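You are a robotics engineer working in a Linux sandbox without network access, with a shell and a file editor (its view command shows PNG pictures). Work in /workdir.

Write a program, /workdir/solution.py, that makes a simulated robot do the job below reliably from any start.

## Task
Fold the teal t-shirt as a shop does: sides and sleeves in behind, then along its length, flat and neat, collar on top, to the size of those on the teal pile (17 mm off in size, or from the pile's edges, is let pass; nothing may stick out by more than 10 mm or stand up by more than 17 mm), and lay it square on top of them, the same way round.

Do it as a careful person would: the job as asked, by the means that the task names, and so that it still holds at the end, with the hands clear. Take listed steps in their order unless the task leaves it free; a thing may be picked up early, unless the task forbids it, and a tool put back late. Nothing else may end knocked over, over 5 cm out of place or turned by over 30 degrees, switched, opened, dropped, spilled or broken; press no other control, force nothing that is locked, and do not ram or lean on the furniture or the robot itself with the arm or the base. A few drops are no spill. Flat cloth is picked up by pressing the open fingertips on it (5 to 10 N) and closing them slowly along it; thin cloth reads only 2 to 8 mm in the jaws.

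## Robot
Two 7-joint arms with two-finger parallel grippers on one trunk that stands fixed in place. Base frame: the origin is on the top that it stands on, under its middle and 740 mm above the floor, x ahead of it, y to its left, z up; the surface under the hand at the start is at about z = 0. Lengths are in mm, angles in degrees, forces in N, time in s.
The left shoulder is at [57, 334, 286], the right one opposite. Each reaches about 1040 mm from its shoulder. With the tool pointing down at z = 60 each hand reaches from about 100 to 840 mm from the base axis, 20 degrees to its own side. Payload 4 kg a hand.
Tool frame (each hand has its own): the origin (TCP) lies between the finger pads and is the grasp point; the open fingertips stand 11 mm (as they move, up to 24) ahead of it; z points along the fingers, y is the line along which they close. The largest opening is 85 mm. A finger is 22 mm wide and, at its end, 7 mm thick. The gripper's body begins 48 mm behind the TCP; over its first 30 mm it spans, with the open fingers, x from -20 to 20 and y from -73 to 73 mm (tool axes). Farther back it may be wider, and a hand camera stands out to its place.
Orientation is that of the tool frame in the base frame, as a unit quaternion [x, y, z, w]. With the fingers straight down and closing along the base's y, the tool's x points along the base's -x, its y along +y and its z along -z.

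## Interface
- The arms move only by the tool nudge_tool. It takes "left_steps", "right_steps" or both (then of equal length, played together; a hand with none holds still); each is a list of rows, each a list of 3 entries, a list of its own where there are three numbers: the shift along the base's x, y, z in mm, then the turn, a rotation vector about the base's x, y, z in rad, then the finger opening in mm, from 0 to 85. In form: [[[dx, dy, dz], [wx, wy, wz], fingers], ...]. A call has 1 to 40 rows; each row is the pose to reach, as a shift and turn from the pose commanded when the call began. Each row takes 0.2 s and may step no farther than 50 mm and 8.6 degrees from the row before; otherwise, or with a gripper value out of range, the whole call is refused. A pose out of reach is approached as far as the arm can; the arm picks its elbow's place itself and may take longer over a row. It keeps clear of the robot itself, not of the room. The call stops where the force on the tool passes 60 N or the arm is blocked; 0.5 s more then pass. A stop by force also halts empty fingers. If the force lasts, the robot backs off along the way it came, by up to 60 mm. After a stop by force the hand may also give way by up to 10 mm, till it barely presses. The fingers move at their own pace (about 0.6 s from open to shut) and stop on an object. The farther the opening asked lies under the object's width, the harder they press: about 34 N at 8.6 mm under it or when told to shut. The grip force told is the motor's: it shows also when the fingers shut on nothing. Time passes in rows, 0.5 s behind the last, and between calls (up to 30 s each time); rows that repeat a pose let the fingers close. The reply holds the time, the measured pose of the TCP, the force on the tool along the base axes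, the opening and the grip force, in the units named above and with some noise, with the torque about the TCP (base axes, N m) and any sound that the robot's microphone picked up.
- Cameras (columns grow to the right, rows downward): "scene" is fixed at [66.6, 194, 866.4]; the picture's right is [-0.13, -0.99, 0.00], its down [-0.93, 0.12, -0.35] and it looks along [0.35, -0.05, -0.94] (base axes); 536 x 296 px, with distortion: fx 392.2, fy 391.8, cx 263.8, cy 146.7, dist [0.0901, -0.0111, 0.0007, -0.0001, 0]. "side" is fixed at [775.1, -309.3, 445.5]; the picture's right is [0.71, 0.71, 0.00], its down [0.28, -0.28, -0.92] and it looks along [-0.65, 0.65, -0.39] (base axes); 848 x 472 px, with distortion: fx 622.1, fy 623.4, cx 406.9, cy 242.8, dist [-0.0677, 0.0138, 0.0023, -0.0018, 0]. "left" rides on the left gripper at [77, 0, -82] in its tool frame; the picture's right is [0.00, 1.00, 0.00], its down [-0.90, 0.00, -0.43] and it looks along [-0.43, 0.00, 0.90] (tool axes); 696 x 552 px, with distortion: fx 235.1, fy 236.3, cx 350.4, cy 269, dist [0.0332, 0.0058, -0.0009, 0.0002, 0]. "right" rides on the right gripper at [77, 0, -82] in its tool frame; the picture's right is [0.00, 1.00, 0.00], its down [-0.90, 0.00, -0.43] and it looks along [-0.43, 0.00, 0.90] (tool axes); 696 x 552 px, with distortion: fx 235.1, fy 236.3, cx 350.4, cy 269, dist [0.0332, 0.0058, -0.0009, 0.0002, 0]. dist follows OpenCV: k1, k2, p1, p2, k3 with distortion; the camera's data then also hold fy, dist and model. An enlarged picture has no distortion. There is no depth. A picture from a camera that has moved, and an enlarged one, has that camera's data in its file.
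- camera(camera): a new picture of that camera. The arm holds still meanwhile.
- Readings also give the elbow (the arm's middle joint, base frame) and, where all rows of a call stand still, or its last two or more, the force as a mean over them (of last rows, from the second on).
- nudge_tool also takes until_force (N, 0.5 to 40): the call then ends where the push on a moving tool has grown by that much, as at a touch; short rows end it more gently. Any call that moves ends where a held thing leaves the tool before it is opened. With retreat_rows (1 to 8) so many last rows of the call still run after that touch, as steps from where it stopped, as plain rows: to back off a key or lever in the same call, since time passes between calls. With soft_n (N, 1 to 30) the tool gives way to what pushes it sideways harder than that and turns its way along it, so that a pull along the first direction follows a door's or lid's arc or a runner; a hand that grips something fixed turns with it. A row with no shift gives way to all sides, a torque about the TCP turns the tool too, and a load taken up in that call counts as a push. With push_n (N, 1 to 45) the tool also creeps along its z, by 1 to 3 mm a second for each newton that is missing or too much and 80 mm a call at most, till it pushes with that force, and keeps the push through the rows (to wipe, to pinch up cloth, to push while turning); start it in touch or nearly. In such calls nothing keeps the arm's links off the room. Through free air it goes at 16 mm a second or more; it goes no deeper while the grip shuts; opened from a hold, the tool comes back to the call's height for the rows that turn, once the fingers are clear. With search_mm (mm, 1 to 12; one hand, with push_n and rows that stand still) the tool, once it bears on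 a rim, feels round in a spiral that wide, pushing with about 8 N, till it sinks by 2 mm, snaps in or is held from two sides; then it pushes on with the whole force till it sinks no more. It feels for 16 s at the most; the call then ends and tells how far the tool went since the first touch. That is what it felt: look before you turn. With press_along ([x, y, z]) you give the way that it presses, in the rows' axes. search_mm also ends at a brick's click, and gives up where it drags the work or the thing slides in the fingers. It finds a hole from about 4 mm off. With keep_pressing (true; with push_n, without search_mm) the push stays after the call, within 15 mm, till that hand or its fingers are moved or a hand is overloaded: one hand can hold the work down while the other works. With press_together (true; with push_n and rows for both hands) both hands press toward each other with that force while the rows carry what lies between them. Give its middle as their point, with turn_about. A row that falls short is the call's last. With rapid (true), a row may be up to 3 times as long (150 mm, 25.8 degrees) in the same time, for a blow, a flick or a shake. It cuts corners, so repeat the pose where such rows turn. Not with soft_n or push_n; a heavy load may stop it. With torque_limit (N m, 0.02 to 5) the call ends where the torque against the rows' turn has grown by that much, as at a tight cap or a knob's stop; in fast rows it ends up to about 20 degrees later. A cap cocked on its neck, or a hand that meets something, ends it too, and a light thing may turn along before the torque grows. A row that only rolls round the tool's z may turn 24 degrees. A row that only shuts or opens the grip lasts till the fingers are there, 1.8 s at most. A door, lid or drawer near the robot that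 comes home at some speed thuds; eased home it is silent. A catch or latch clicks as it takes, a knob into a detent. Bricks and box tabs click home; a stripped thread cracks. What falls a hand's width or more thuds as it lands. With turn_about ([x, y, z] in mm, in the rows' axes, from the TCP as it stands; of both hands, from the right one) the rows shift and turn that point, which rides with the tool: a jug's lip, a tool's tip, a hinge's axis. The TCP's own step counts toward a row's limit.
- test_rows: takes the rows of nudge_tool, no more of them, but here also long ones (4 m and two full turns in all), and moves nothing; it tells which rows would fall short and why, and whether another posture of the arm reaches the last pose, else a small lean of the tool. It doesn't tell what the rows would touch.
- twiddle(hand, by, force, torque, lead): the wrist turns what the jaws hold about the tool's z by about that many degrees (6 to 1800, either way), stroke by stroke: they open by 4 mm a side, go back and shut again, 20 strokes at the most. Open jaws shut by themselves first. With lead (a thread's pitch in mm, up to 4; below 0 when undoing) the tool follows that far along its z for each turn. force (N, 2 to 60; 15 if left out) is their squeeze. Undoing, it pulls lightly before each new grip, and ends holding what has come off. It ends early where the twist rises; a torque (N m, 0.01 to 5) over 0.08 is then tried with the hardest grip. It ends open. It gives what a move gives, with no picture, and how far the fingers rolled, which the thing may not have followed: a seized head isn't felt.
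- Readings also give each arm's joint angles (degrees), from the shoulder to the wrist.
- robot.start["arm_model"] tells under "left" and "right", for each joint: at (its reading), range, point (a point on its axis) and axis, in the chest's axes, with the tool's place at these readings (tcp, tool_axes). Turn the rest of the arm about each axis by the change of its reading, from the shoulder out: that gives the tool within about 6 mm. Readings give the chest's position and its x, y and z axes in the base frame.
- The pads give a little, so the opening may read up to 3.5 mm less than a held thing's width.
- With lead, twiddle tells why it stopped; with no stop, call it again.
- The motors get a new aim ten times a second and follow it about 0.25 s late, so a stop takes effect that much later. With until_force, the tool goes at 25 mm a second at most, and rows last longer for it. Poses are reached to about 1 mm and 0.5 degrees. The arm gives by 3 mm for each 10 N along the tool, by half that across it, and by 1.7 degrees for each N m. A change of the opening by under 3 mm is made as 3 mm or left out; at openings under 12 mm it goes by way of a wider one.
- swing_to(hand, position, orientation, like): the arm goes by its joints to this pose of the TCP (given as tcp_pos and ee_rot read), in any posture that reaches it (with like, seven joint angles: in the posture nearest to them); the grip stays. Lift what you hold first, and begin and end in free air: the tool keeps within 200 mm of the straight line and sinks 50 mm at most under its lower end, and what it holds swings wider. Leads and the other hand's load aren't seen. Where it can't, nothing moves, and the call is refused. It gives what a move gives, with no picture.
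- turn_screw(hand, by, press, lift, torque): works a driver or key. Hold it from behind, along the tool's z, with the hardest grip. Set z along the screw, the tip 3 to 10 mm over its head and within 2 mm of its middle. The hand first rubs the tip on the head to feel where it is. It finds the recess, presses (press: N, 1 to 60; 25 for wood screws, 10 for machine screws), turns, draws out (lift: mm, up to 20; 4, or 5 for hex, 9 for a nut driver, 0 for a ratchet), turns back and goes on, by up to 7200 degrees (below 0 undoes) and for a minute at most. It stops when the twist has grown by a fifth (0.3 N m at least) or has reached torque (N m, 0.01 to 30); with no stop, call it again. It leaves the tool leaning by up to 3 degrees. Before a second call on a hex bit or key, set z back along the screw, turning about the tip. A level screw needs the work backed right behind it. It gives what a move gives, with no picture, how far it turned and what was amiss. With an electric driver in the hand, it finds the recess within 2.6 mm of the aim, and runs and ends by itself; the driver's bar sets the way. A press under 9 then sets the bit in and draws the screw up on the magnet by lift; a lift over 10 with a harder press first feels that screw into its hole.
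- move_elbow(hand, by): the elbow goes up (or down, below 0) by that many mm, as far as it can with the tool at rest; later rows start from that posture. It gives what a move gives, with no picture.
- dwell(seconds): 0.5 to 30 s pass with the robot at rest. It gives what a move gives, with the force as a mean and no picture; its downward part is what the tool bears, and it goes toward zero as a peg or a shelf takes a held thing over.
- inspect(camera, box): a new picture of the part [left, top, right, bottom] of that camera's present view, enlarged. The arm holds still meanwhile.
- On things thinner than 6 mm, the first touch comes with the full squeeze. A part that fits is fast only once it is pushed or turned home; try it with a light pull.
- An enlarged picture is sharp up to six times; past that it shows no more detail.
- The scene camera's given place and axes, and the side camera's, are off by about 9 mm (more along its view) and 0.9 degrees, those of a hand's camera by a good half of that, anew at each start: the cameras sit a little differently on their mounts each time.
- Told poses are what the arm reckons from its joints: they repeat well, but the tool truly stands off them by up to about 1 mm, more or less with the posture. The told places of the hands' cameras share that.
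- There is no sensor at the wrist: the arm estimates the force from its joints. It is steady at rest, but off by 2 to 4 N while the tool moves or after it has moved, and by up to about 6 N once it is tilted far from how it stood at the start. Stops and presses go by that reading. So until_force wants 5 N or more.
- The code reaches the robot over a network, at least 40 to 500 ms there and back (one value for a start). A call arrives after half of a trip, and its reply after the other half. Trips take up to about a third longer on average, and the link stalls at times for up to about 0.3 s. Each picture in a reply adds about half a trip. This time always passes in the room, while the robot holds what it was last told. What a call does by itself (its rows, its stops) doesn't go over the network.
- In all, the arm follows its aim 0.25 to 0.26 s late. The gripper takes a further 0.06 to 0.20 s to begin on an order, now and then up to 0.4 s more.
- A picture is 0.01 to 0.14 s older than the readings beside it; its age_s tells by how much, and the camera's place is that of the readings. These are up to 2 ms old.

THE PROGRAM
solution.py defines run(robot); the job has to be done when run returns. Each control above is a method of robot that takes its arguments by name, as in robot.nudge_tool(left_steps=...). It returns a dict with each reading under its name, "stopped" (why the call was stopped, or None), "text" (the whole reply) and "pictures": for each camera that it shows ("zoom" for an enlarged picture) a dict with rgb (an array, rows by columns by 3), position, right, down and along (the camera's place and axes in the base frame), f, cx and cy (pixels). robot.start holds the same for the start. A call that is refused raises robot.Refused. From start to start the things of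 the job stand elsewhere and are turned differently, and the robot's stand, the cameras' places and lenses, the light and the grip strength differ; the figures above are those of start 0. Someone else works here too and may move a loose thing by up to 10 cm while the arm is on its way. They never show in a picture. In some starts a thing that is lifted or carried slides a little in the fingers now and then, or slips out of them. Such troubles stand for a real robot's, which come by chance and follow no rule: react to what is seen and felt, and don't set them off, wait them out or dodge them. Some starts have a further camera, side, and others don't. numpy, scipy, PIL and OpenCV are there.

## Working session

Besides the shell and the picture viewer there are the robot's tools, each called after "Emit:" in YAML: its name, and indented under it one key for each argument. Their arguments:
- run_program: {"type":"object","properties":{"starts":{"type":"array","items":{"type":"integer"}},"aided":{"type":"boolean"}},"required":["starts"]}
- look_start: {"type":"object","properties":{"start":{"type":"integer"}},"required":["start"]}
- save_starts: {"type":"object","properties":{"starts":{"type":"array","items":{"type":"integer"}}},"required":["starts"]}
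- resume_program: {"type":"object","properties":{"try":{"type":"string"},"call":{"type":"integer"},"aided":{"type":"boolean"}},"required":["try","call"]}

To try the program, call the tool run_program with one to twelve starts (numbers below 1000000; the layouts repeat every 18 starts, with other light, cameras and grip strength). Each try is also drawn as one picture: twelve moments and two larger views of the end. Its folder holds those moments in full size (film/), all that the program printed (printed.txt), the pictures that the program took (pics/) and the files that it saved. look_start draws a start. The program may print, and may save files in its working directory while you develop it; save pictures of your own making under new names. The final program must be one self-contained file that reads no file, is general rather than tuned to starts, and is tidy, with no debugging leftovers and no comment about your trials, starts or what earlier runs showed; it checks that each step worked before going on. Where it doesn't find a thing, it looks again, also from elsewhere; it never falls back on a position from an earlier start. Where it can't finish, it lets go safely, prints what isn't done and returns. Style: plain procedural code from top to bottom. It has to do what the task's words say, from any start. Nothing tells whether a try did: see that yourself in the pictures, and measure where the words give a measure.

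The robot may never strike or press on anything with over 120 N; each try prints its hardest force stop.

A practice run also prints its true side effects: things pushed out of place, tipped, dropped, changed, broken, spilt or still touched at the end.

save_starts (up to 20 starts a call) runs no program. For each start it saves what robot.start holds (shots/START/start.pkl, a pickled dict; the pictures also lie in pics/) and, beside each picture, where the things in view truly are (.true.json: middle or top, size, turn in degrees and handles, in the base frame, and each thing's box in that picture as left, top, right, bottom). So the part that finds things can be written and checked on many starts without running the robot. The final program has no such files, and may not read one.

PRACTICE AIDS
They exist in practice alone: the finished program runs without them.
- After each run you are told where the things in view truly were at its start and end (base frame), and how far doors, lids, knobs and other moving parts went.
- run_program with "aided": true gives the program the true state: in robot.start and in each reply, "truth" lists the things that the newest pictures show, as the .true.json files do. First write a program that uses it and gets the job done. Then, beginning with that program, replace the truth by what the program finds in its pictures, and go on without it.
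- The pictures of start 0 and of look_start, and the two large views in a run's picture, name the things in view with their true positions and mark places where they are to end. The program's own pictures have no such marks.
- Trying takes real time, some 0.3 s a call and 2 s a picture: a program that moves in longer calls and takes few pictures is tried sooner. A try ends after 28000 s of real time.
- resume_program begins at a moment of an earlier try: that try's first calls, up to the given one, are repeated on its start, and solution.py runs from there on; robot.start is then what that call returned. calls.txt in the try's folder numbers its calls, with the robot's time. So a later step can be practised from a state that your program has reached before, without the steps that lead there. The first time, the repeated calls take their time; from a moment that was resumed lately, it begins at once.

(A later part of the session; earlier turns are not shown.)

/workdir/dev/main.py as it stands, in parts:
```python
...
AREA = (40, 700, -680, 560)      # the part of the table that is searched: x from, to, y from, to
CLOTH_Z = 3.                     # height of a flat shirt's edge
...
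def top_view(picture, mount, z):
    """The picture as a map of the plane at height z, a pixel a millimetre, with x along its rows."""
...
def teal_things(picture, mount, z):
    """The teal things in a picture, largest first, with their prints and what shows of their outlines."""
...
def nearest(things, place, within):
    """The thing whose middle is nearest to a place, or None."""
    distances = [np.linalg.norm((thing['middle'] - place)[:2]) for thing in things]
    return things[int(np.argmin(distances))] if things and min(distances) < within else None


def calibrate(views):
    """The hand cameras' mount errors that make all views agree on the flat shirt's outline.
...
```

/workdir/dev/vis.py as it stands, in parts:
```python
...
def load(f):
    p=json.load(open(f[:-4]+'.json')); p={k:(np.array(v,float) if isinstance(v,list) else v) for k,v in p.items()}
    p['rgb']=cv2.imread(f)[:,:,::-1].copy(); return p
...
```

```bash
cd /workdir; cat dev/wrap.py dev/var.py; for s in 370 372 373 374 375 376 377 379 380 383 384 385; do echo == $s; grep '##' runs/009_start$s/log.txt | cut -c1-260; done
```

```text
# ======== development wrapper
import time as _time
_STARTS = [[371,119],[301,131],[339,79],[387,34],[322,59],[324,143],[320,54],[352,103],[342,27],[299,94],[301,80],[370,96],[355,99],[361,96],[344,73],[386,96],[381,65],[322,71]]
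def _log(*a):
    with open('log.txt', 'a') as f: print(*a, file=f)
class _Proxy:
    def __init__(s, robot): s.r = robot; s.start = robot.start; s.Refused = robot.Refused; s.truth = {}; s.n = 0; s.t0 = _time.time()
    def __getattr__(s, name):
        def call(**kw):
            r = getattr(s.r, name)(**kw); s.n += 1
            for t in r.get('truth', []):
                if t['name'] == 'teal t-shirt': s.truth['shirt'] = t
                elif t['name'].startswith('folded') and t['centre'][2] > 20: s.truth['pile'] = t
            extra = [l for l in r['text'].split('\n') if not l.startswith(('left_', 'right_', 'chest', 'clock', 'left joints', 'right joints'))]
            if name == 'test_rows': _log(s.n, 'TEST', extra); return r
            if name == 'camera': _log(s.n, 'camera', kw); return r
            _log(s.n, name[:5], 't=%.1f' % r['clock'], *['| %s %.0f,%.0f,%.1f Fz%.1f gap %.1f/%.0f' % (h[0], *r[h + '_tcp_pos'], r[h + '_ft_force'][2], r[h + '_finger_gap'], r[h + '_gripper_force']) for h in HANDS], 'STOP ' + str(r['stopped']) if r['stopped'] else '', 'TEXT ' + str(extra) if extra else '')
            return r
        return call
def _trace(name, show):
    f = globals()[name]
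    def g(*a, **k):
        out = f(*a, **k); _log('##', name, show(out, *a)); return out
    globals()[name] = g
def _r(v): return np.round(np.array(v, float), 1).tolist()
def _rel(P, o, u):
    P = np.array(P, float); return np.round(np.c_[(P - o) @ u, (P - o) @ np.cross(UP, u), P[:, 2]]).astype(int).tolist()
def _shirt(o, robot, *a):
    T = robot.truth.get('shirt')
    return _r([*o['end'][:2], bearing(o['ahead']), o['length'], o['seen']]), 'widths', _r([np.ptp(edges_at(o, b, b + 40)) for b in (10, 190, 360)]), 'print', _r((o['print'] - o['end']) @ o['side']), (_rel(T['own_corners'] + [T['neck']], o['end'], o['ahead']), T['top_z']) if T else ''
def _pile(o, robot, *a):
    T = robot.truth.get('pile'); e = ''
    if T: e = _rel([o['end']], np.array(T['centre']), heading(T['yaw'] - 90)), _r(bearing(o['ahead']) - T['yaw'] + 90)
    return _r([*o['end'][:2], bearing(o['ahead']), o['length'], o['width'], o['top'], o['seen']]), e
def _end(o, robot, state, pile):
    import pickle; pickle.dump((state['mounts'], pile), open('state.pkl', 'wb'))
    T = robot.truth.get('shirt'); P = robot.truth.get('pile')
    if not T or not P: return o
    c, u = np.array(P['centre']) * [1, 1, 0], heading(P['yaw'] - 90)
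    return o, 'END', _rel(T['own_corners'] + [T['neck']], c, u), _rel(T['corners'], c, u), T['top_z'], round(_time.time() - robot.t0)
_trace('calibrate', lambda o, v: (len(v), _r(o[0]['left']), _r(o[0]['right']), round(o[1], 2)))
_trace('find_shirt', _shirt); _trace('find_pile', _pile); _trace('check_result', _end)
_trace('still_there', lambda o, *a: o); _trace('fold_side', lambda o, *a: o)
_trace('pinch', lambda o, robot, state, *a: (o, [state['reading'][h + '_finger_gap'] for h in HANDS]))
_run = run
def run(robot):
    T = [t for t in robot.start.get('truth', []) if t['name'] == 'teal t-shirt']
    if T:
        k = int(np.argmin([np.hypot(T[0]['centre'][0] - a, T[0]['centre'][1] - b) for a, b in _STARTS]))
        globals().update(_VARIANTS.get(k, {})); _log('layout', k, _VARIANTS.get(k, {}))
    _run(_Proxy(robot))
_VARIANTS = {12: dict(TUCK=22.), 14: dict(PINCH_INSET=28.), 16: dict(PINCH_INSET=44.), 1: dict(TUCK=12.), 2: dict(LENGTH_OPENING=70.), 7: dict(TAPER=0.), 5: dict(TAPER=4.)}
== 370
## calibrate (6, [4.1, 2.2, -3.3, -0.4, 0.4, -1.0], [3.9, 3.3, 3.3, -0.2, 0.7, -0.3], np.float64(0.22))
## find_pile ([423.8, -369.5, 12.7, 221.9, 183.4, 35.6, 1.0], ([[110, 5, 0]], 0.7))
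## find_shirt ([529.8, 56.6, -5.5, 444.5, 1.0], 'widths', [330.4, 330.5, 389.9], 'print', -1.1, ([[1, -165, 2], [1, 167, 2], [-345, 253, 3], [-344, -252, 3], [-433, 1, 2]], 8.0))
## still_there True
## pinch (True, [3.5, 4.0])
## fold_side True
## find_shirt ([555.8, 33.9, -3.7, 440.5, 1.0], 'widths', [243.4, 252.9, 274.8], 'print', -34.5, ([[4, -68, 2], [5, 125, 2], [-340, 218, 3], [-330, 19, 1], [-428, -33, 2]], 26.0))
## still_there True
## pinch (True, [3.5, 4.0])
## fold_side True
## find_shirt ([553.8, 9.8, -6.3, 439.4, 1.0], 'widths', [183.8, 176.2, 170.3], 'print', -3.8, ([[3, -39, 2], [1, 38, 2], [-335, -53, 12], [-326, 59, 1], [-427, -2, 2]], 22.0))
## find_pile ([424.1, -371.9, 12.6, 221.8, 185.8, 35.8, 1.0], ([[110, 2, 0]], 0.6))
## still_there True
## pinch (True, [6.5, 6.5])
## check_result ([], 'END', [[-86, -42, 54], [-73, 20, 55], [-29, -51, 58], [-34, 8, 59], [-101, -4, 43]], [[-97, -72, 51], [104, -80, 61], [107, 89, 66], [-105, 72, 57]], 82.0, 1226)
== 372
## calibrate (6, [-2.2, -4.1, -7.9, -0.3, 0.6, 0.0], [-0.7, -1.5, -6.9, -0.5, 0.3, -0.6], np.float64(0.16))
## find_pile ([450.1, -386.7, 2.3, 221.9, 189.0, 37.6, 1.0], ([[111, -1, 0]], 0.3))
## find_shirt ([586.3, 126.0, 6.9, 447.5, 1.0], 'widths', [332.1, 332.1, 399.5], 'print', -0.5, ([[-1, -165, 2], [-1, 167, 2], [-346, 253, 2], [-347, -251, 3], [-435, 1, 2]], 10.0))
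## still_there True
## pinch (True, [3.0, 4.9])
## fold_side True
## find_shirt ([585.5, 121.6, 8.2, 440.7, 1.0], 'widths', [254.1, 257.6, 280.8], 'print', -32.7, ([[-5, -73, 2], [0, 129, 2], [-344, 219, 2], [-342, -5, 7], [-430, -31, 2]], 21.0))
## still_there True
## pinch (True, [4.2, 4.9])
## fold_side True
## find_shirt ([587.1, 98.5, 5.9, 441.9, 1.0], 'widths', [194.7, 187.0, 175.0], 'print', 1.9, ([[-1, -50, 2], [0, 45, 2], [-334, -53, 6], [-335, 38, 1], [-427, -2, 2]], 24.0))
## find_pile ([450.3, -385.4, 2.6, 222.4, 186.2, 37.9, 1.0], ([[111, 1, 0]], 0.6))
## still_there True
## pinch (True, [8.0, 7.2])
## check_result (["its width is +20 mm off the pile's"], 'END', [[-83, -70, 50], [-84, 49, 58], [-34, -39, 67], [-31, -29, 46], [-97, -1, 43]], [[-79, -102, 52], [111, -86, 70], [103, 90, 56], [-93, 96, 50]], 81.0, 1089)
== 373
## calibrate (6, [3.5, -1.8, 5.7, -0.1, -0.0, -0.1], [-2.9, -4.3, -11.7, -0.3, 0.0, 0.1], np.float64(0.28))
## calibrate (6, [3.5, -1.9, 6.4, -0.1, 0.0, -0.0], [-2.8, -4.2, -11.3, -0.3, 0.0, 0.1], np.float64(0.26))
## calibrate (6, [3.1, -1.4, 5.5, -0.0, -0.1, -0.0], [-2.8, -4.3, -12.2, -0.3, -0.0, 0.2], np.float64(0.26))
== 374
## calibrate (6, [1.4, -1.2, -4.5, -0.3, 0.1, -0.5], [-0.3, 3.3, 1.9, 0.0, 0.9, -0.6], np.float64(0.25))
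## find_pile ([471.6, -341.4, 32.2, 221.1, 188.0, 35.9, 1.0], ([[111, 1, 0]], 0.2))
## find_shirt ([574.0, 84.4, 3.0, 443.8, 1.0], 'widths', [329.7, 329.7, 388.3], 'print', -0.2, ([[1, -166, 2], [1, 167, 2], [-345, 252, 3], [-345, -252, 3], [-434, 1, 2]], 8.0))
## still_there True
## pinch (True, [4.8, 3.6])
## fold_side True
## find_shirt ([569.7, 99.6, 5.7, 438.3, 1.0], 'widths', [249.5, 255.6, 277.5], 'print', -33.7, ([[1, -71, 2], [4, 127, 2], [-340, 217, 6], [-326, 15, 1], [-426, -34, 2]], 24.0))
## still_there True
## pinch (True, [4.4, 5.2])
## fold_side True
## find_shirt ([572.6, 79.1, 5.1, 440.0, 1.0], 'widths', [197.7, 190.9, 184.8], 'print', 1.3, ([[1, -46, 2], [-3, 44, 2], [-342, -51, 6], [-325, 45, 1], [-427, 1, 2]], 18.0))
## find_pile ([470.3, -340.0, 32.5, 221.0, 184.7, 36.1, 1.0], ([[111, 3, 0]], 0.5))
## still_there True
## pinch (True, [8.0, 8.4])
## check_result (["its width is +19 mm off the pile's"], 'END', [[-77, -23, 52], [-74, 42, 54], [-42, -37, 66], [-28, 13, 46], [-103, -9, 43]], [[-88, -104, 42], [113, -92, 61], [110, 95, 66], [-101, 86, 55]], 73.0, 1253)
== 375
## calibrate (6, [6.6, -4.7, -4.1, -0.0, -0.5, 0.2], [-4.0, 1.3, -4.8, -0.2, 0.2, -0.5], np.float64(0.22))
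## find_pile ([497.6, -310.9, 14.6, 221.8, 186.0, 37.7, 1.0], ([[111, 2, 0]], 0.6))
## find_shirt ([617.9, 100.4, 1.6, 448.1, 1.0], 'widths', [332.3, 332.6, 399.4], 'print', -1.3, ([[0, -163, 2], [-1, 169, 2], [-348, 254, 3], [-346, -251, 3], [-435, 1, 2]], 8.0))
## still_there True
## pinch (True, [4.3, 4.7])
## fold_side True
## find_shirt ([612.3, 90.0, 3.7, 443.4, 1.0], 'widths', [251.6, 255.5, 284.8], 'print', -35.0, ([[1, -71, 2], [1, 128, 2], [-341, 218, 6], [-330, 18, 1], [-429, -33, 2]], 25.0))
## still_there True
## pinch (True, [4.7, 5.9])
## fold_side True
## find_shirt ([614.1, 64.9, 1.7, 443.3, 1.0], 'widths', [188.9, 188.7, 181.9], 'print', 0.9, ([[1, -43, 2], [-2, 39, 2], [-335, -53, 5], [-326, 49, 1], [-428, 0, 2]], 21.0))
## find_pile ([497.1, -310.9, 14.6, 221.6, 185.9, 38.1, 1.0], ([[111, 2, 0]], 0.6))
## still_there True
## pinch (True, [7.1, 7.1])
## check_result ([], 'END', [[-81, -28, 51], [-82, 70, 55], [-30, -48, 57], [-36, -9, 46], [-101, 6, 43]], [[-88, -102, 46], [107, -87, 64], [104, 93, 60], [-92, 97, 54]], 75.0, 998)
== 376
## calibrate (6, [1.4, -5.8, 2.0, -0.7, 0.2, 0.0], [-0.5, 4.4, -2.2, -0.5, 0.6, -0.3], np.float64(0.16))
## find_pile ([447.7, -396.4, 6.1, 222.1, 183.4, 36.7, 1.0], ([[112, 5, 0]], 1.1))
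## find_shirt ([613.5, 74.9, 2.3, 445.4, 1.0], 'widths', [330.8, 331.1, 395.8], 'print', -0.6, ([[-1, -168, 2], [-1, 165, 2], [-348, 251, 3], [-348, -253, 3], [-436, 0, 2]], 8.0))
## still_there True
## pinch (True, [6.5, 4.7])
## fold_side True
## find_shirt ([610.5, 89.4, 3.2, 439.9, 1.0], 'widths', [243.7, 246.5, 276.8], 'print', -37.0, ([[0, -66, 2], [0, 123, 2], [-345, 212, 2], [-334, 10, 1], [-430, -40, 2]], 22.0))
## still_there True
## pinch (True, [3.9, 4.7])
## fold_side True
## find_shirt ([610.7, 67.6, 1.8, 439.9, 1.0], 'widths', [188.7, 172.2, 167.8], 'print', -3.1, ([[3, -42, 2], [-4, 36, 2], [-338, -60, 6], [-327, 50, 1], [-429, -5, 2]], 23.0))
## find_pile ([448.2, -399.3, 5.8, 221.2, 185.9, 37.9, 1.0], ([[112, 2, 0]], 0.8))
## still_there True
## pinch (True, [7.3, 6.8])
## check_result ([], 'END', [[-85, -59, 50], [-51, 7, 53], [-24, -60, 61], [-21, 28, 63], [-103, -4, 43]], [[-102, -79, 64], [111, -78, 67], [105, 85, 57], [-96, 83, 44]], 87.0, 1287)
== 377
## calibrate (6, [2.4, 3.3, 6.7, -0.2, -0.3, 0.5], [4.7, 2.7, -16.1, -0.4, -0.2, 0.3], np.float64(0.21))
## find_pile ([427.1, -431.9, -25.0, 226.5, 194.7, 28.1, 1.0], ([[113, -2, 0]], 0.0))
## find_shirt ([547.3, 16.6, -13.6, 446.4, 1.0], 'widths', [331.3, 331.7, 396.1], 'print', -1.5, ([[0, -165, 2], [0, 167, 2], [-347, 252, 3], [-346, -252, 3], [-434, 0, 2]], 8.0))
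## still_there True
## pinch (True, [4.4, 4.4])
## fold_side True
## find_shirt ([559.4, 31.9, -11.5, 442.2, 1.0], 'widths', [251.9, 259.4, 285.9], 'print', -32.4, ([[-2, -71, 2], [1, 128, 2], [-343, 219, 4], [-332, 12, 1], [-430, -31, 2]], 21.0))
## still_there True
## pinch (True, [3.6, 4.0])
## fold_side True
## find_shirt ([557.1, 15.2, -12.2, 441.4, 1.0], 'widths', [197.4, 196.8, 187.9], 'print', -0.9, ([[-1, -45, 2], [-3, 44, 2], [-342, -39, 8], [-330, 49, 1], [-430, 0, 2]], 24.0))
## find_pile ([427.4, -428.9, -24.7, 221.4, 187.4, 37.0, 1.0], ([[112, 0, 0]], 0.3))
## still_there True
## pinch (True, [9.2, 8.4])
## check_result (["its right edge is +20 mm from the pile's", "its width is +30 mm off the pile's"], 'END', [[-82, -63, 53], [-80, 52, 50], [-41, -27, 54], [-39, -3, 49], [-104, -6, 43]], [[113, -95, 67], [105, 97, 57], [-93, 99, 53], [-86, -113, 52]], 75.0, 9
== 379
## calibrate (6, [-1.5, -3.7, -7.0, -0.6, -0.2, 0.4], [0.8, 8.7, 3.6, 0.2, 0.2, 0.8], np.float64(0.06))
## find_pile ([461.3, -331.5, -9.7, 222.7, 185.6, 35.6, 1.0], ([[112, -1, 0]], 0.3))
## find_shirt ([533.1, 139.3, 2.5, 445.7, 1.0], 'widths', [331.1, 331.8, 397.8], 'print', -0.6, ([[1, -163, 2], [-2, 169, 2], [-348, 253, 3], [-346, -251, 3], [-436, 0, 2]], 8.0))
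## still_there True
## pinch (True, [4.0, 4.4])
## fold_side True
## find_shirt ([574.0, 95.7, 5.2, 440.4, 1.0], 'widths', [247.3, 256.5, 280.9], 'print', -32.8, ([[2, -69, 2], [2, 128, 2], [-341, 219, 6], [-329, 19, 1], [-429, -31, 2]], 25.0))
## still_there True
## pinch (True, [4.4, 4.4])
## fold_side True
## find_shirt ([575.7, 68.7, 3.1, 442.0, 1.0], 'widths', [186.9, 182.7, 175.1], 'print', 1.4, ([[1, -40, 2], [-2, 40, 2], [-338, -56, 5], [-327, 62, 1], [-429, 1, 2]], 22.0))
## find_pile ([460.7, -332.3, -10.0, 222.0, 187.8, 35.8, 1.0], ([[112, -2, 0]], 0.0))
## still_there True
## pinch (True, [7.2, 7.2])
## check_result (["its width is +29 mm off the pile's"], 'END', [[-86, -63, 50], [-88, 59, 51], [-47, -37, 56], [-30, 23, 46], [-103, -1, 43]], [[109, -88, 67], [105, 85, 61], [-90, 103, 57], [-84, -110, 50]], 79.0, 1157)
== 380
## calibrate (6, [3.1, -4.4, -6.2, -0.5, -0.3, 0.1], [0.3, -0.9, -8.9, 0.2, -0.1, 0.1], np.float64(0.13))
## find_pile ([446.0, -409.9, -4.3, 221.8, 190.8, 36.5, 1.0], ([[110, -1, 0]], -0.3))
## find_shirt ([568.5, 40.9, -9.2, 448.2, 1.0], 'widths', [332.4, 333.0, 401.4], 'print', -2.0, ([[0, -164, 2], [-2, 169, 2], [-348, 253, 3], [-346, -252, 3], [-436, 0, 2]], 8.0))
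## still_there True
## pinch (True, [4.4, 3.6])
## fold_side True
## find_shirt ([588.7, 35.4, -7.3, 441.3, 1.0], 'widths', [250.1, 259.0, 283.6], 'print', -34.2, ([[-3, -69, 2], [1, 128, 2], [-344, 219, 2], [-340, 17, 4], [-431, -34, 2]], 24.0))
## still_there True
## pinch (True, [3.2, 3.6])
## fold_side True
## find_shirt ([583.2, 10.2, -9.9, 441.5, 1.0], 'widths', [191.7, 187.2, 183.7], 'print', 0.7, ([[-3, -43, 2], [-1, 43, 2], [-334, -52, 5], [-336, 55, 1], [-430, 0, 2]], 21.0))
## find_pile ([446.5, -407.8, -3.8, 221.2, 186.2, 38.2, 1.0], ([[111, 1, 0]], 0.2))
## still_there True
## pinch (True, [8.0, 7.6])
## check_result ([], 'END', [[-82, -41, 56], [-89, 54, 51], [-30, -41, 69], [-31, -36, 56], [-102, 5, 43]], [[109, -92, 53], [111, 92, 62], [-87, 98, 61], [-100, -81, 67]], 78.0, 1054)
== 383
## calibrate (6, [1.9, 1.5, -11.6, -0.2, 0.1, 0.3], [-1.4, 6.8, 7.6, -0.4, 0.0, -0.2], np.float64(0.28))
## calibrate (6, [1.8, 0.9, -11.0, -0.3, 0.1, 0.3], [-1.9, 6.8, 8.0, -0.5, 0.0, -0.2], np.float64(0.27))
## calibrate (6, [2.1, 1.9, -11.5, -0.2, 0.0, 0.2], [-1.4, 6.8, 7.5, -0.4, -0.0, -0.2], np.float64(0.25))
## find_pile ([526.6, -298.4, -4.6, 222.6, 183.4, 35.8, 1.0], ([[110, 3, 0]], 0.4))
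## find_shirt ([553.6, 148.4, 1.6, 444.8, 1.0], 'widths', [330.0, 329.7, 388.7], 'print', -0.7, ([[2, -165, 2], [1, 168, 2], [-345, 253, 3], [-342, -252, 2], [-433, 0, 2]], 9.0))
## still_there True
## pinch (True, [3.5, 3.8])
## fold_side True
## find_shirt ([578.0, 83.2, 3.7, 438.2, 1.0], 'widths', [243.2, 253.3, 269.4], 'print', -35.0, ([[4, -70, 2], [4, 124, 2], [-340, 218, 2], [-329, 27, 4], [-427, -34, 2]], 29.0))
## still_there True
## pinch (True, [3.8, 4.5])
## fold_side True
## find_shirt ([578.9, 57.5, 1.1, 435.6, 1.0], 'widths', [185.0, 177.2, 170.0], 'print', -1.3, ([[7, -45, 2], [1, 37, 2], [-337, -58, 5], [-326, 72, 2], [-426, -1, 3]], 21.0))
## find_pile ([526.0, -300.5, -5.0, 221.0, 186.3, 36.5, 1.0], ([[109, 1, 0]], -0.0))
## still_there True
## pinch (True, [6.3, 7.3])
## check_result ([], 'END', [[-80, -24, 49], [-75, 62, 47], [-46, -43, 63], [-34, -3, 47], [-113, 1, 44]], [[106, -83, 63], [106, 91, 59], [-101, 95, 53], [-109, -78, 53]], 80.0, 1257)
== 384
## calibrate (6, [-2.8, 0.1, -7.2, -0.7, -0.2, 0.4], [-7.2, -4.2, 4.3, 0.2, 0.3, -0.3], np.float64(0.07))
## find_pile ([409.3, -311.0, 27.9, 222.1, 185.6, 36.6, 1.0], ([[111, 4, 0]], 0.9))
## find_shirt ([550.2, 79.2, 6.1, 445.8, 1.0], 'widths', [331.5, 331.2, 392.4], 'print', -0.6, ([[0, -167, 2], [0, 166, 2], [-346, 252, 3], [-344, -252, 2], [-435, 0, 2]], 9.0))
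## still_there True
## pinch (True, [3.9, 3.9])
## fold_side True
## find_shirt ([557.7, 92.8, 7.3, 439.7, 1.0], 'widths', [249.1, 256.2, 277.5], 'print', -35.5, ([[1, -71, 2], [3, 124, 2], [-343, 215, 2], [-334, 21, 1], [-428, -36, 2]], 25.0))
## still_there True
## pinch (True, [3.9, 3.6])
## fold_side True
## find_shirt ([561.5, 74.0, 5.6, 439.2, 1.0], 'widths', [188.0, 183.2, 181.0], 'print', 0.5, ([[2, -46, 2], [-3, 34, 5], [-339, -61, 7], [-333, 58, 1], [-428, -2, 2]], 22.0))
## find_pile ([410.0, -310.7, 27.9, 221.5, 185.4, 37.3, 1.0], ([[112, 4, 0]], 0.9))
## still_there True
## pinch (True, [6.8, 7.3])
## check_result ([], 'END', [[-88, -56, 48], [-70, 22, 54], [-26, -61, 57], [-36, -13, 47], [-103, -5, 43]], [[-90, -100, 55], [108, -85, 63], [100, 92, 53], [-102, 84, 54]], 75.0, 978)
== 385
## calibrate (6, [-2.1, 5.8, -8.7, -0.1, 0.0, -0.0], [1.7, 0.7, -4.0, -0.8, 0.1, -0.0], np.float64(0.27))
## calibrate (6, [-2.1, 5.1, -8.4, -0.2, 0.0, -0.1], [1.4, 0.8, -3.8, -0.8, 0.1, 0.0], np.float64(0.26))
## calibrate (6, [-1.8, 5.8, -9.0, -0.2, -0.0, -0.1], [1.6, 0.3, -4.4, -0.8, 0.1, -0.0], np.float64(0.23))
## find_pile ([419.2, -416.8, -29.0, 221.1, 189.9, 39.0, 1.0], ([[112, 0, 0]], -0.0))
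## find_shirt ([584.9, 102.5, 0.1, 448.3, 1.0], 'widths', [332.0, 332.3, 400.7], 'print', -2.1, ([[-1, -166, 2], [-2, 167, 2], [-349, 252, 3], [-347, -252, 3], [-436, 0, 2]], 9.0))
## still_there True
## pinch (True, [4.8, 4.4])
## fold_side True
## find_shirt ([583.6, 78.3, 1.9, 442.8, 1.0], 'widths', [253.3, 258.5, 292.2], 'print', -34.4, ([[-1, -70, 2], [1, 128, 2], [-347, 217, 2], [-342, 12, 2], [-431, -35, 2]], 19.0))
## still_there True
## pinch (True, [4.4, 4.4])
## fold_side True
## find_shirt ([583.1, 56.3, -0.1, 441.7, 1.0], 'widths', [193.9, 189.1, 184.6], 'print', 2.1, ([[0, -50, 2], [-1, 42, 2], [-335, -53, 5], [-335, 54, 1], [-429, 2, 2]], 23.0))
## find_pile ([419.5, -416.5, -28.8, 222.3, 188.3, 38.4, 1.0], ([[113, 0, 0]], 0.2))
## still_there True
## pinch (True, [7.1, 7.1])
## check_result (["its width is +22 mm off the pile's"], 'END', [[-76, -49, 53], [-76, 62, 47], [-33, -40, 60], [-30, 22, 46], [-101, 6, 43]], [[113, -91, 56], [107, 91, 62], [-90, 102, 65], [-95, -91, 66]], 81.0, 1214)
```

```bash
cd /workdir; cat dev/endview.py; IDX=-1 python dev/endview.py /tmp/end9.png 009 370 372 374 375 376 377 379 380 383 384 385; ls runs/009_start375 runs/009_start375/pics runs/009_start375/film; cat runs/009_start375/log.txt | cut -c1-200 | tail -40
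```

```text
import os,sys,glob,json,pickle; sys.path.insert(0,'dev')
from vis import *
# usage: out run starts...
out=sys.argv[1]; run=sys.argv[2]; ims=[]
for s in sys.argv[3:]:
    T=json.load(open(glob.glob('shots/%d/pics/*left.true.json'%(int(s)%18))[0]))
    T=[t for f in glob.glob('shots/%d/pics/*.true.json'%(int(s)%18)) for t in (lambda j: j if isinstance(j,list) else j.get('things',j))(json.load(open(f)))]
    pile=max([t for t in T if t['name'].startswith('folded')],key=lambda t:t['centre'][2])
    b=np.radians(pile['yaw']-90); u=np.array([np.cos(b),np.sin(b),0]); v=np.array([-np.sin(b),np.cos(b),0]); c=np.array(pile['centre'])*[1,1,0]
    f=sorted(glob.glob('runs/%s_start%s/pics/*_right.png'%(run,s)))[int(os.environ.get("IDX",-2))]; p=load(f)
    res=.7; g=np.arange(160,-160,-res); U,V=np.meshgrid(g,g,indexing='ij')
    P=c+U[...,None]*u+V[...,None]*v+[0,0,55]
    uv=project(p,P).astype(np.float32); im=cv2.remap(p['rgb'],uv[...,0],uv[...,1],cv2.INTER_CUBIC)[:,:,::-1].copy()
    px=lambda a,b:(int((160-b)/res),int((160-a)/res))
    cv2.rectangle(im,px(114.5,94.5),px(-114.5,-94.5),(0,255,255),1); cv2.rectangle(im,px(131.5,111.5),px(-131.5,-111.5),(0,0,255),1)
    cv2.putText(im,s,(5,15),0,.6,(255,255,255),2); ims.append(im)
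while len(ims)%4: ims.append(np.zeros_like(ims[0]))
cv2.imwrite(out,np.vstack([np.hstack(ims[i:i+4]) for i in range(0,len(ims),4)]))
runs/009_start375:
calls.txt
film
film.png
log.txt
pics
printed.txt
solution.py
state.pkl

runs/009_start375/film:
00_0s.png
01_14s.png
02_20s.png
03_34s.png
04_53s.png
05_60s.png
06_80s.png
07_86s.png
08_98s.png
09_115s.png
10_121s.png
11_133s.png

runs/009_start375/pics:
000_left.json
000_left.png
000_right.json
000_right.png
000_scene.json
000_scene.png
000_side.json
000_side.png
006_left.json
006_left.png
008_left.json
008_left.png
009_right.json
009_right.png
012_left.json
012_left.png
013_right.json
013_right.png
016_right.json
016_right.png
018_right.json
018_right.png
021_right.json
021_right.png
023_left.json
023_left.png
026_left.json
026_left.png
027_right.json
027_right.png
037_left.json
037_left.png
040_left.json
040_left.png
041_right.json
041_right.png
052_left.json
052_left.png
054_right.json
054_right.png
057_right.json
057_right.png
061_left.json
061_left.png
062_right.json
062_right.png
068_left.json
068_left.png
071_left.json
071_left.png
072_right.json
072_right.png
079_right.json
079_right.png
31 camera {'camera': 'left'}
32 camera {'camera': 'right'}
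## still_there True
33 nudge t=72.0 | l 588,150,35.4 Fz0.3 gap 44.0/0 | r 203,117,36.3 Fz1.6 gap 45.0/0  
34 nudge t=73.2 | l 590,151,24.3 Fz4.9 gap 44.3/1 | r 202,118,24.2 Fz6.3 gap 45.3/1  
35 nudge t=80.0 | l 591,150,26.6 Fz8.6 gap 4.7/5 | r 202,120,26.0 Fz8.2 gap 5.9/9  
## pinch (True, [4.7, 5.9])
36 nudge t=84.7 | l 593,158,29.5 Fz3.9 gap 4.7/6 | r 196,122,28.2 Fz3.5 gap 5.9/9  
37 nudge t=86.4 | l 593,157,72.3 Fz0.7 gap 43.7/0 | r 195,123,72.5 Fz-0.9 gap 44.0/0  
38 nudge t=88.4 | l 593,158,171.0 Fz0.9 gap 43.7/0 | r 195,122,172.6 Fz-0.3 gap 44.0/0  
## fold_side True
39 nudge t=92.3 | l 406,83,409.5 Fz0.8 gap 85.2/0 | r 340,-330,283.6 Fz0.0 gap 85.2/0  
40 camera {'camera': 'left'}
## find_shirt ([614.1, 64.9, 1.7, 443.3, 1.0], 'widths', [188.9, 188.7, 181.9], 'print', 0.9, ([[1, -43, 2], [-2, 39, 2], [-335, -53, 5], [-326, 49, 1], [-428, 0, 2]], 21.0))
41 nudge t=95.4 | l 430,199,353.9 Fz1.0 gap 85.2/0 | r 502,-249,255.0 Fz-0.2 gap 85.2/0  
42 camera {'camera': 'right'}
43 nudge t=98.4 | l 430,202,354.4 Fz0.8 gap 85.2/0 | r 384,-338,313.4 Fz-1.1 gap 85.2/0  
44 camera {'camera': 'right'}
## find_pile ([497.1, -310.9, 14.6, 221.6, 185.9, 38.1, 1.0], ([[111, 2, 0]], 0.6))
45 nudge t=103.6 | l 405,130,86.4 Fz1.3 gap 62.3/0 | r 408,-2,85.4 Fz1.4 gap 62.3/0  
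46 TEST ['every row is in reach']
47 camera {'camera': 'left'}
48 camera {'camera': 'right'}
## still_there True
49 nudge t=106.4 | l 404,130,37.8 Fz1.4 gap 62.3/0 | r 409,-4,38.5 Fz1.2 gap 62.3/0  
50 nudge t=107.7 | l 405,131,25.3 Fz4.9 gap 62.3/1 | r 408,-4,24.3 Fz1.3 gap 62.3/0  
51 nudge t=114.7 | l 405,131,29.7 Fz8.2 gap 7.1/16 | r 408,-3,29.4 Fz8.6 gap 7.1/19  
## pinch (True, [7.1, 7.1])
52 nudge t=117.5 | l 404,133,297.6 Fz1.0 gap 6.8/15 | r 408,-8,299.4 Fz-0.6 gap 6.8/18  
53 camera {'camera': 'left'}
54 nudge t=121.0 | l 254,-299,319.6 Fz-0.5 gap 6.8/14 | r 294,-434,319.0 Fz-0.5 gap 6.8/17  
55 camera {'camera': 'left'}
56 camera {'camera': 'right'}
57 nudge t=123.4 | l 254,-298,241.7 Fz0.4 gap 6.8/15 | r 295,-434,241.2 Fz0.2 gap 6.8/17  
58 nudge t=125.6 | l 456,-248,87.7 Fz0.6 gap 6.5/14 | r 498,-378,86.1 Fz1.4 gap 6.8/17  
59 nudge t=127.1 | l 466,-245,127.7 Fz-0.5 gap 44.3/0 | r 507,-376,126.0 Fz-0.9 gap 43.7/0  
60 nudge t=129.1 | l 427,-203,229.1 Fz0.5 gap 44.3/0 | r 488,-434,228.2 Fz-1.1 gap 43.7/0  
61 nudge t=132.4 | l 430,100,323.6 Fz1.1 gap 84.9/0 | r 395,-337,292.4 Fz-0.3 gap 85.2/0  
62 camera {'camera': 'right'}
## check_result ([], 'END', [[-81, -28, 51], [-82, 70, 55], [-30, -48, 57], [-36, -9, 46], [-101, 6, 43]], [[-88, -102, 46], [107, -87, 64], [104, 93, 60], [-92, 97, 54]], 75.0, 998)
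```

View /tmp/end9.png

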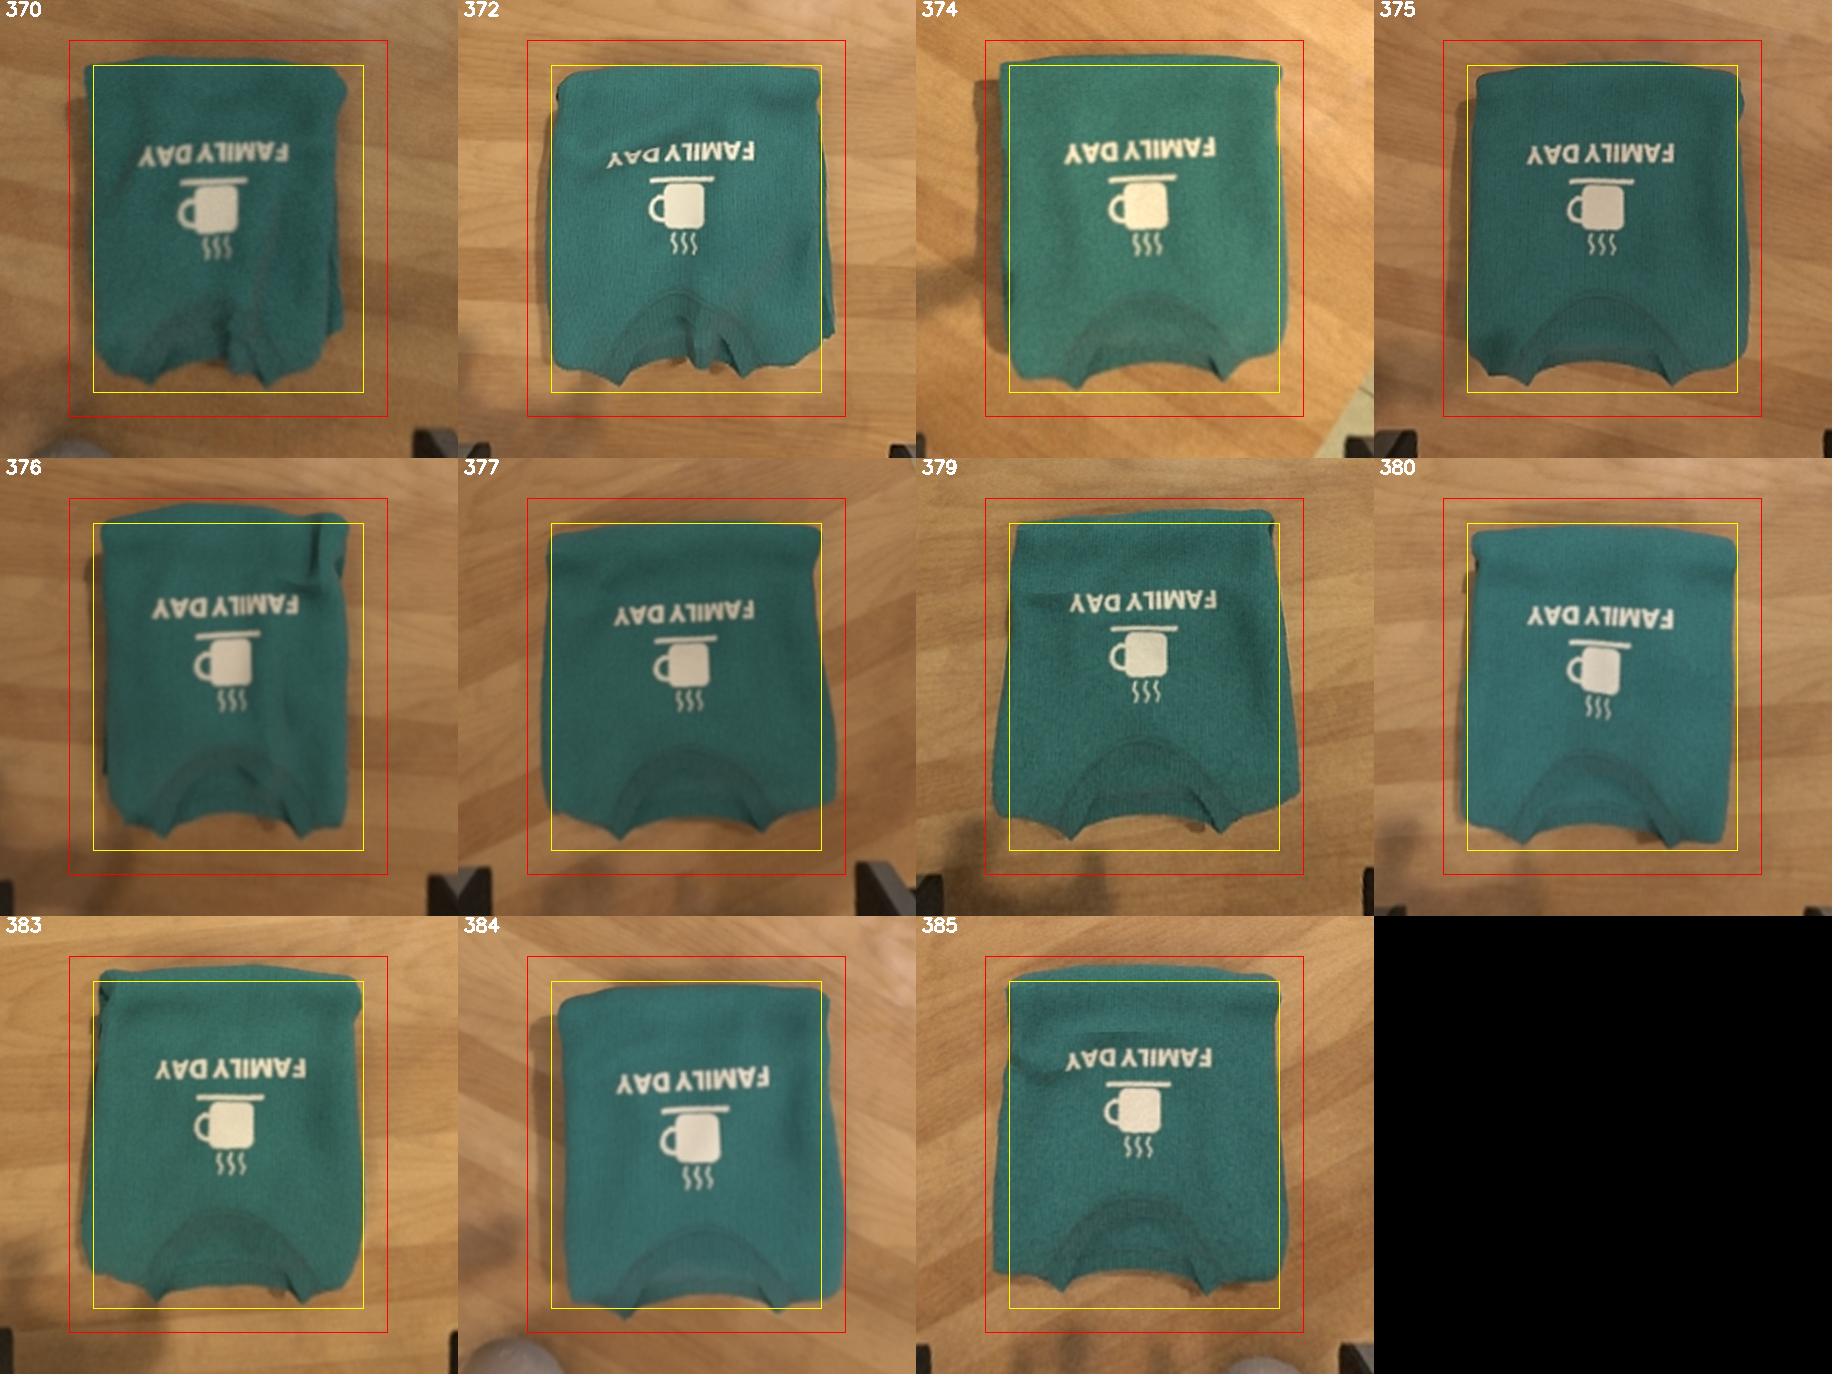

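```bash
cd /workdir; python - <<'E'
import json
j=json.load(open('shots/15/pics/000_scene.true.json'))
for t in (j if isinstance(j,list) else j.get('things',j)): print(t)
E
cat runs/009_start375/printed.txt; python -c "
from PIL import Image; print(Image.open('runs/009_start375/film.png').size, Image.open('runs/009_start375/film/11_133s.png').size)"
```

```text
{'name': 'teal t-shirt', 'centre': [386.0, 96.0, 2.0], 'corners': [[279.0, -160.0, 3.0], [623.0, -64.0, 2.0], [612.0, 269.0, 2.0], [264.0, 344.0, 3.0]], 'top_z': 8.0, 'own_corners': [[623.0, -64.0, 2.0], [612.0, 269.0, 2.0], [264.0, 344.0, 3.0], [279.0, -160.0, 3.0]], 'lies_open': 1.0, 'neck': [183.0, 89.0, 2.0], 'box': [98, 141, 371, 299]}
{'name': 'folded teal t-shirt', 'centre': [390.0, -340.0, 31.0], 'size': [189.0, 229.0, 21.0], 'yaw': 104.0, 'tilt': 0, 'foot_top_z': [21.0, 42.0], 'box': [16, 84, 114, 186]}
{'name': 'folded teal t-shirt', 'centre': [377.0, -341.0, 10.0], 'size': [189.0, 229.0, 21.0], 'yaw': 101.0, 'tilt': 0, 'foot_top_z': [-2.0, 22.0], 'box': [73, 89, 115, 188]}
The shirt is folded and lies square on the pile.
(1280, 1000) (640, 400)
```

View /workdir/runs/009_start375/film.png

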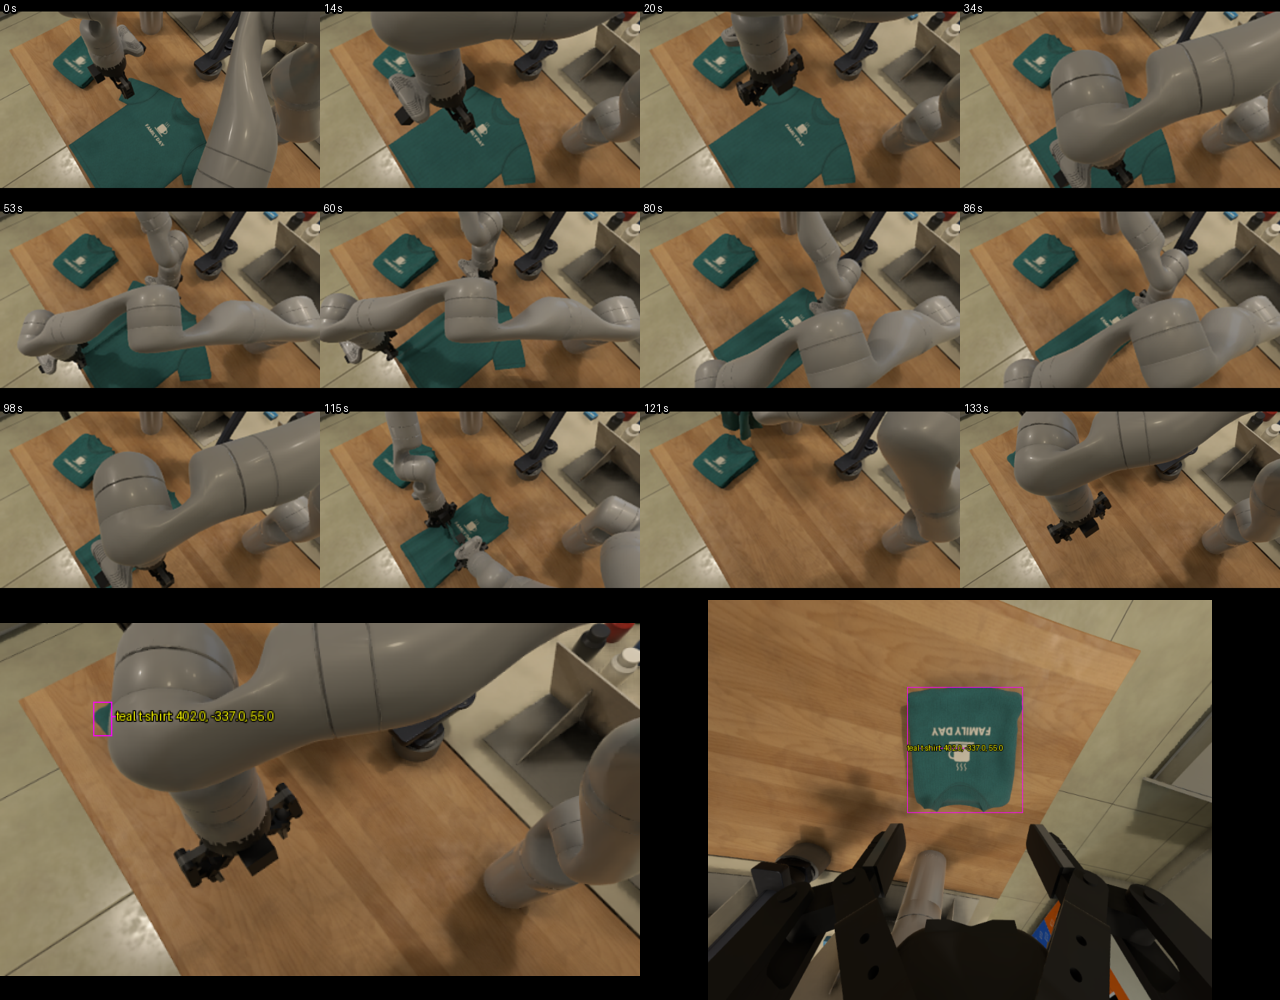

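```bash
cd /workdir; cat dev/vis.py | head -40; cat dev/hmap.py; cat > dev/t4.py <<'E'
import sys,glob; sys.path.insert(0,'dev')
from vis import load
from main import *
ims=[]
for s in (373,383):
    fs=sorted(glob.glob('runs/009_start%d/pics/*.png'%s))[4:10]
    views=[]
    for f in fs:
        p=load(f); h='left' if 'left' in f else 'right'
        th=teal_things(p,np.zeros(6),CLOTH_Z)
        t=th[0] if not views else nearest(th,views[0][2]['middle'],220)
        views.append((h,p,t))
    m,mis=calibrate(views); print(s,mis)
    im=np.clip(top_view(views[0][1],m['left'],3),0,255).astype(np.uint8)[:,:,::-1].copy()
    for (h,p,t),c in zip(views,[(255,255,255),(0,0,255),(0,255,0),(255,0,0),(0,255,255),(255,0,255)]):
        t2=nearest(teal_things(p,m[h],3),t['middle'],100)
        for q in t2['edge']: im[int(q[0]-AREA[0]),int(q[1]-AREA[2])]=c
        print(h,len(t2['edge']),round(t2['seen'],2))
    ims.append(im[::-1,::-1][:,:900])
cv2.imwrite('/tmp/a.png',np.hstack(ims))
E
python dev/t4.py
```

```text
import numpy as np, cv2, json, pickle
def load(f):
    p=json.load(open(f[:-4]+'.json')); p={k:(np.array(v,float) if isinstance(v,list) else v) for k,v in p.items()}
    p['rgb']=cv2.imread(f)[:,:,::-1].copy(); return p
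def project(p,P):
    d=P-p['position']; z=d@p['along']; x=d@p['right']/z; y=d@p['down']/z
    k=p.get('dist',np.zeros(5)); r2=x*x+y*y; s=1+k[0]*r2+k[1]*r2**2+k[4]*r2**3
    xd=x*s+2*k[2]*x*y+k[3]*(r2+2*x*x); yd=y*s+k[2]*(r2+2*y*y)+2*k[3]*x*y
    uv=np.stack([p['f']*xd+p['cx'],p.get('fy',p['f'])*yd+p['cy']],-1); uv[(z<1)|(r2>6)]=-1000
    return uv
def ortho(p,z=2,x0=50,x1=700,y0=-600,y1=500,res=1.,grid=True):
    xs=np.arange(x1,x0,-res); ys=np.arange(y1,y0,-res)
    X,Y=np.meshgrid(xs,ys,indexing='ij')
    uv=project(p,np.stack([X,Y,np.full_like(X,z)],-1)).astype(np.float32)
    im=cv2.remap(p['rgb'],uv[...,0],uv[...,1],cv2.INTER_CUBIC)[:,:,::-1].copy()
    if grid:
        for x in range(int(np.ceil(x0/50))*50,int(x1),50):
            for y in range(int(np.ceil(y0/50))*50,int(y1),50):
                cv2.drawMarker(im,(int((y1-y)/res),int((x1-x)/res)),(0,255,255),cv2.MARKER_CROSS,5,1)
            cv2.putText(im,str(x),(0,int((x1-x)/res)),0,0.35,(255,255,255),1)
        for y in range(int(np.ceil(y0/50))*50,int(y1),50): cv2.putText(im,str(y),(int((y1-y)/res)-10,10),0,0.35,(255,255,255),1)
    return im
import os,sys,glob,json,pickle; sys.path.insert(0,'dev')
from vis import *
out=sys.argv[1]; run=sys.argv[2]; ims=[]
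for s in sys.argv[3:]:
    T=[t for f in glob.glob('shots/%d/pics/*.true.json'%(int(s)%18)) for t in json.load(open(f))['things']]
    pile=max([t for t in T if t['name'].startswith('folded')],key=lambda t:t['centre'][2])
    b=np.radians(pile['yaw']-90); u=np.array([np.cos(b),np.sin(b),0]); v=np.array([-np.sin(b),np.cos(b),0]); c=np.array(pile['centre'])*[1,1,0]
    ps=[load(f) for f in sorted(glob.glob('runs/%s_start%s/pics/*_right.png'%(run,s)))[-4:]]
    res=.7; g=np.arange(160,-160,-res); U,V=np.meshgrid(g,g,indexing='ij')
    zs=np.arange(36,92,1.5); cost=[]
    for z in zs:
        P=c+U[...,None]*u+V[...,None]*v+[0,0,z]; I=[]
        for p in ps:
            uv=project(p,P).astype(np.float32); im=cv2.remap(p['rgb'].astype(np.float32).sum(2),uv[...,0],uv[...,1],cv2.INTER_LINEAR)
            im=np.log(im+10); im=cv2.GaussianBlur(im,(0,0),.8)-cv2.GaussianBlur(im,(0,0),3); im/=np.sqrt(cv2.GaussianBlur(im*im,(0,0),6))+1e-4; I.append(im)
        cost.append(cv2.GaussianBlur(I[0]*I[1]+.5*I[1]*I[3]+.5*I[0]*I[3],(0,0),7))
    cost=np.array(cost); H=zs[cost.argmax(0)]; conf=cost.max(0)
    im=cv2.applyColorMap(np.clip((H-42)/42*255,0,255).astype(np.uint8),cv2.COLORMAP_TURBO); im[conf<.25]=0
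    px=lambda a,b:(int((160-b)/res),int((160-a)/res))
    cv2.rectangle(im,px(114.5,94.5),px(-114.5,-94.5),(255,255,255),1)
    for a in range(-80,101,30):
        for b in (-70,-35,0,35,70):
            x,y=px(a,b); cv2.putText(im,'%d'%H[y,x],(x-8,y+4),0,.4,(0,0,0),1)
    cv2.putText(im,s,(5,15),0,.6,(255,255,255),2); ims.append(im)
while len(ims)%4: ims.append(np.zeros_like(ims[0]))
cv2.imwrite(out,np.vstack([np.hstack(ims[i:i+4]) for i in range(0,len(ims),4)]))
373 0.2787878787878788
left 1603 1.0
left 1605 1.0
right 858 0.59
left 1415 0.89
right 674 0.54
right 1603 1.0
383 0.28095238095238095
left 1597 1.0
left 1606 1.0
right 1037 0.67
left 1510 0.87
right 838 0.67
right 1561 0.96
```

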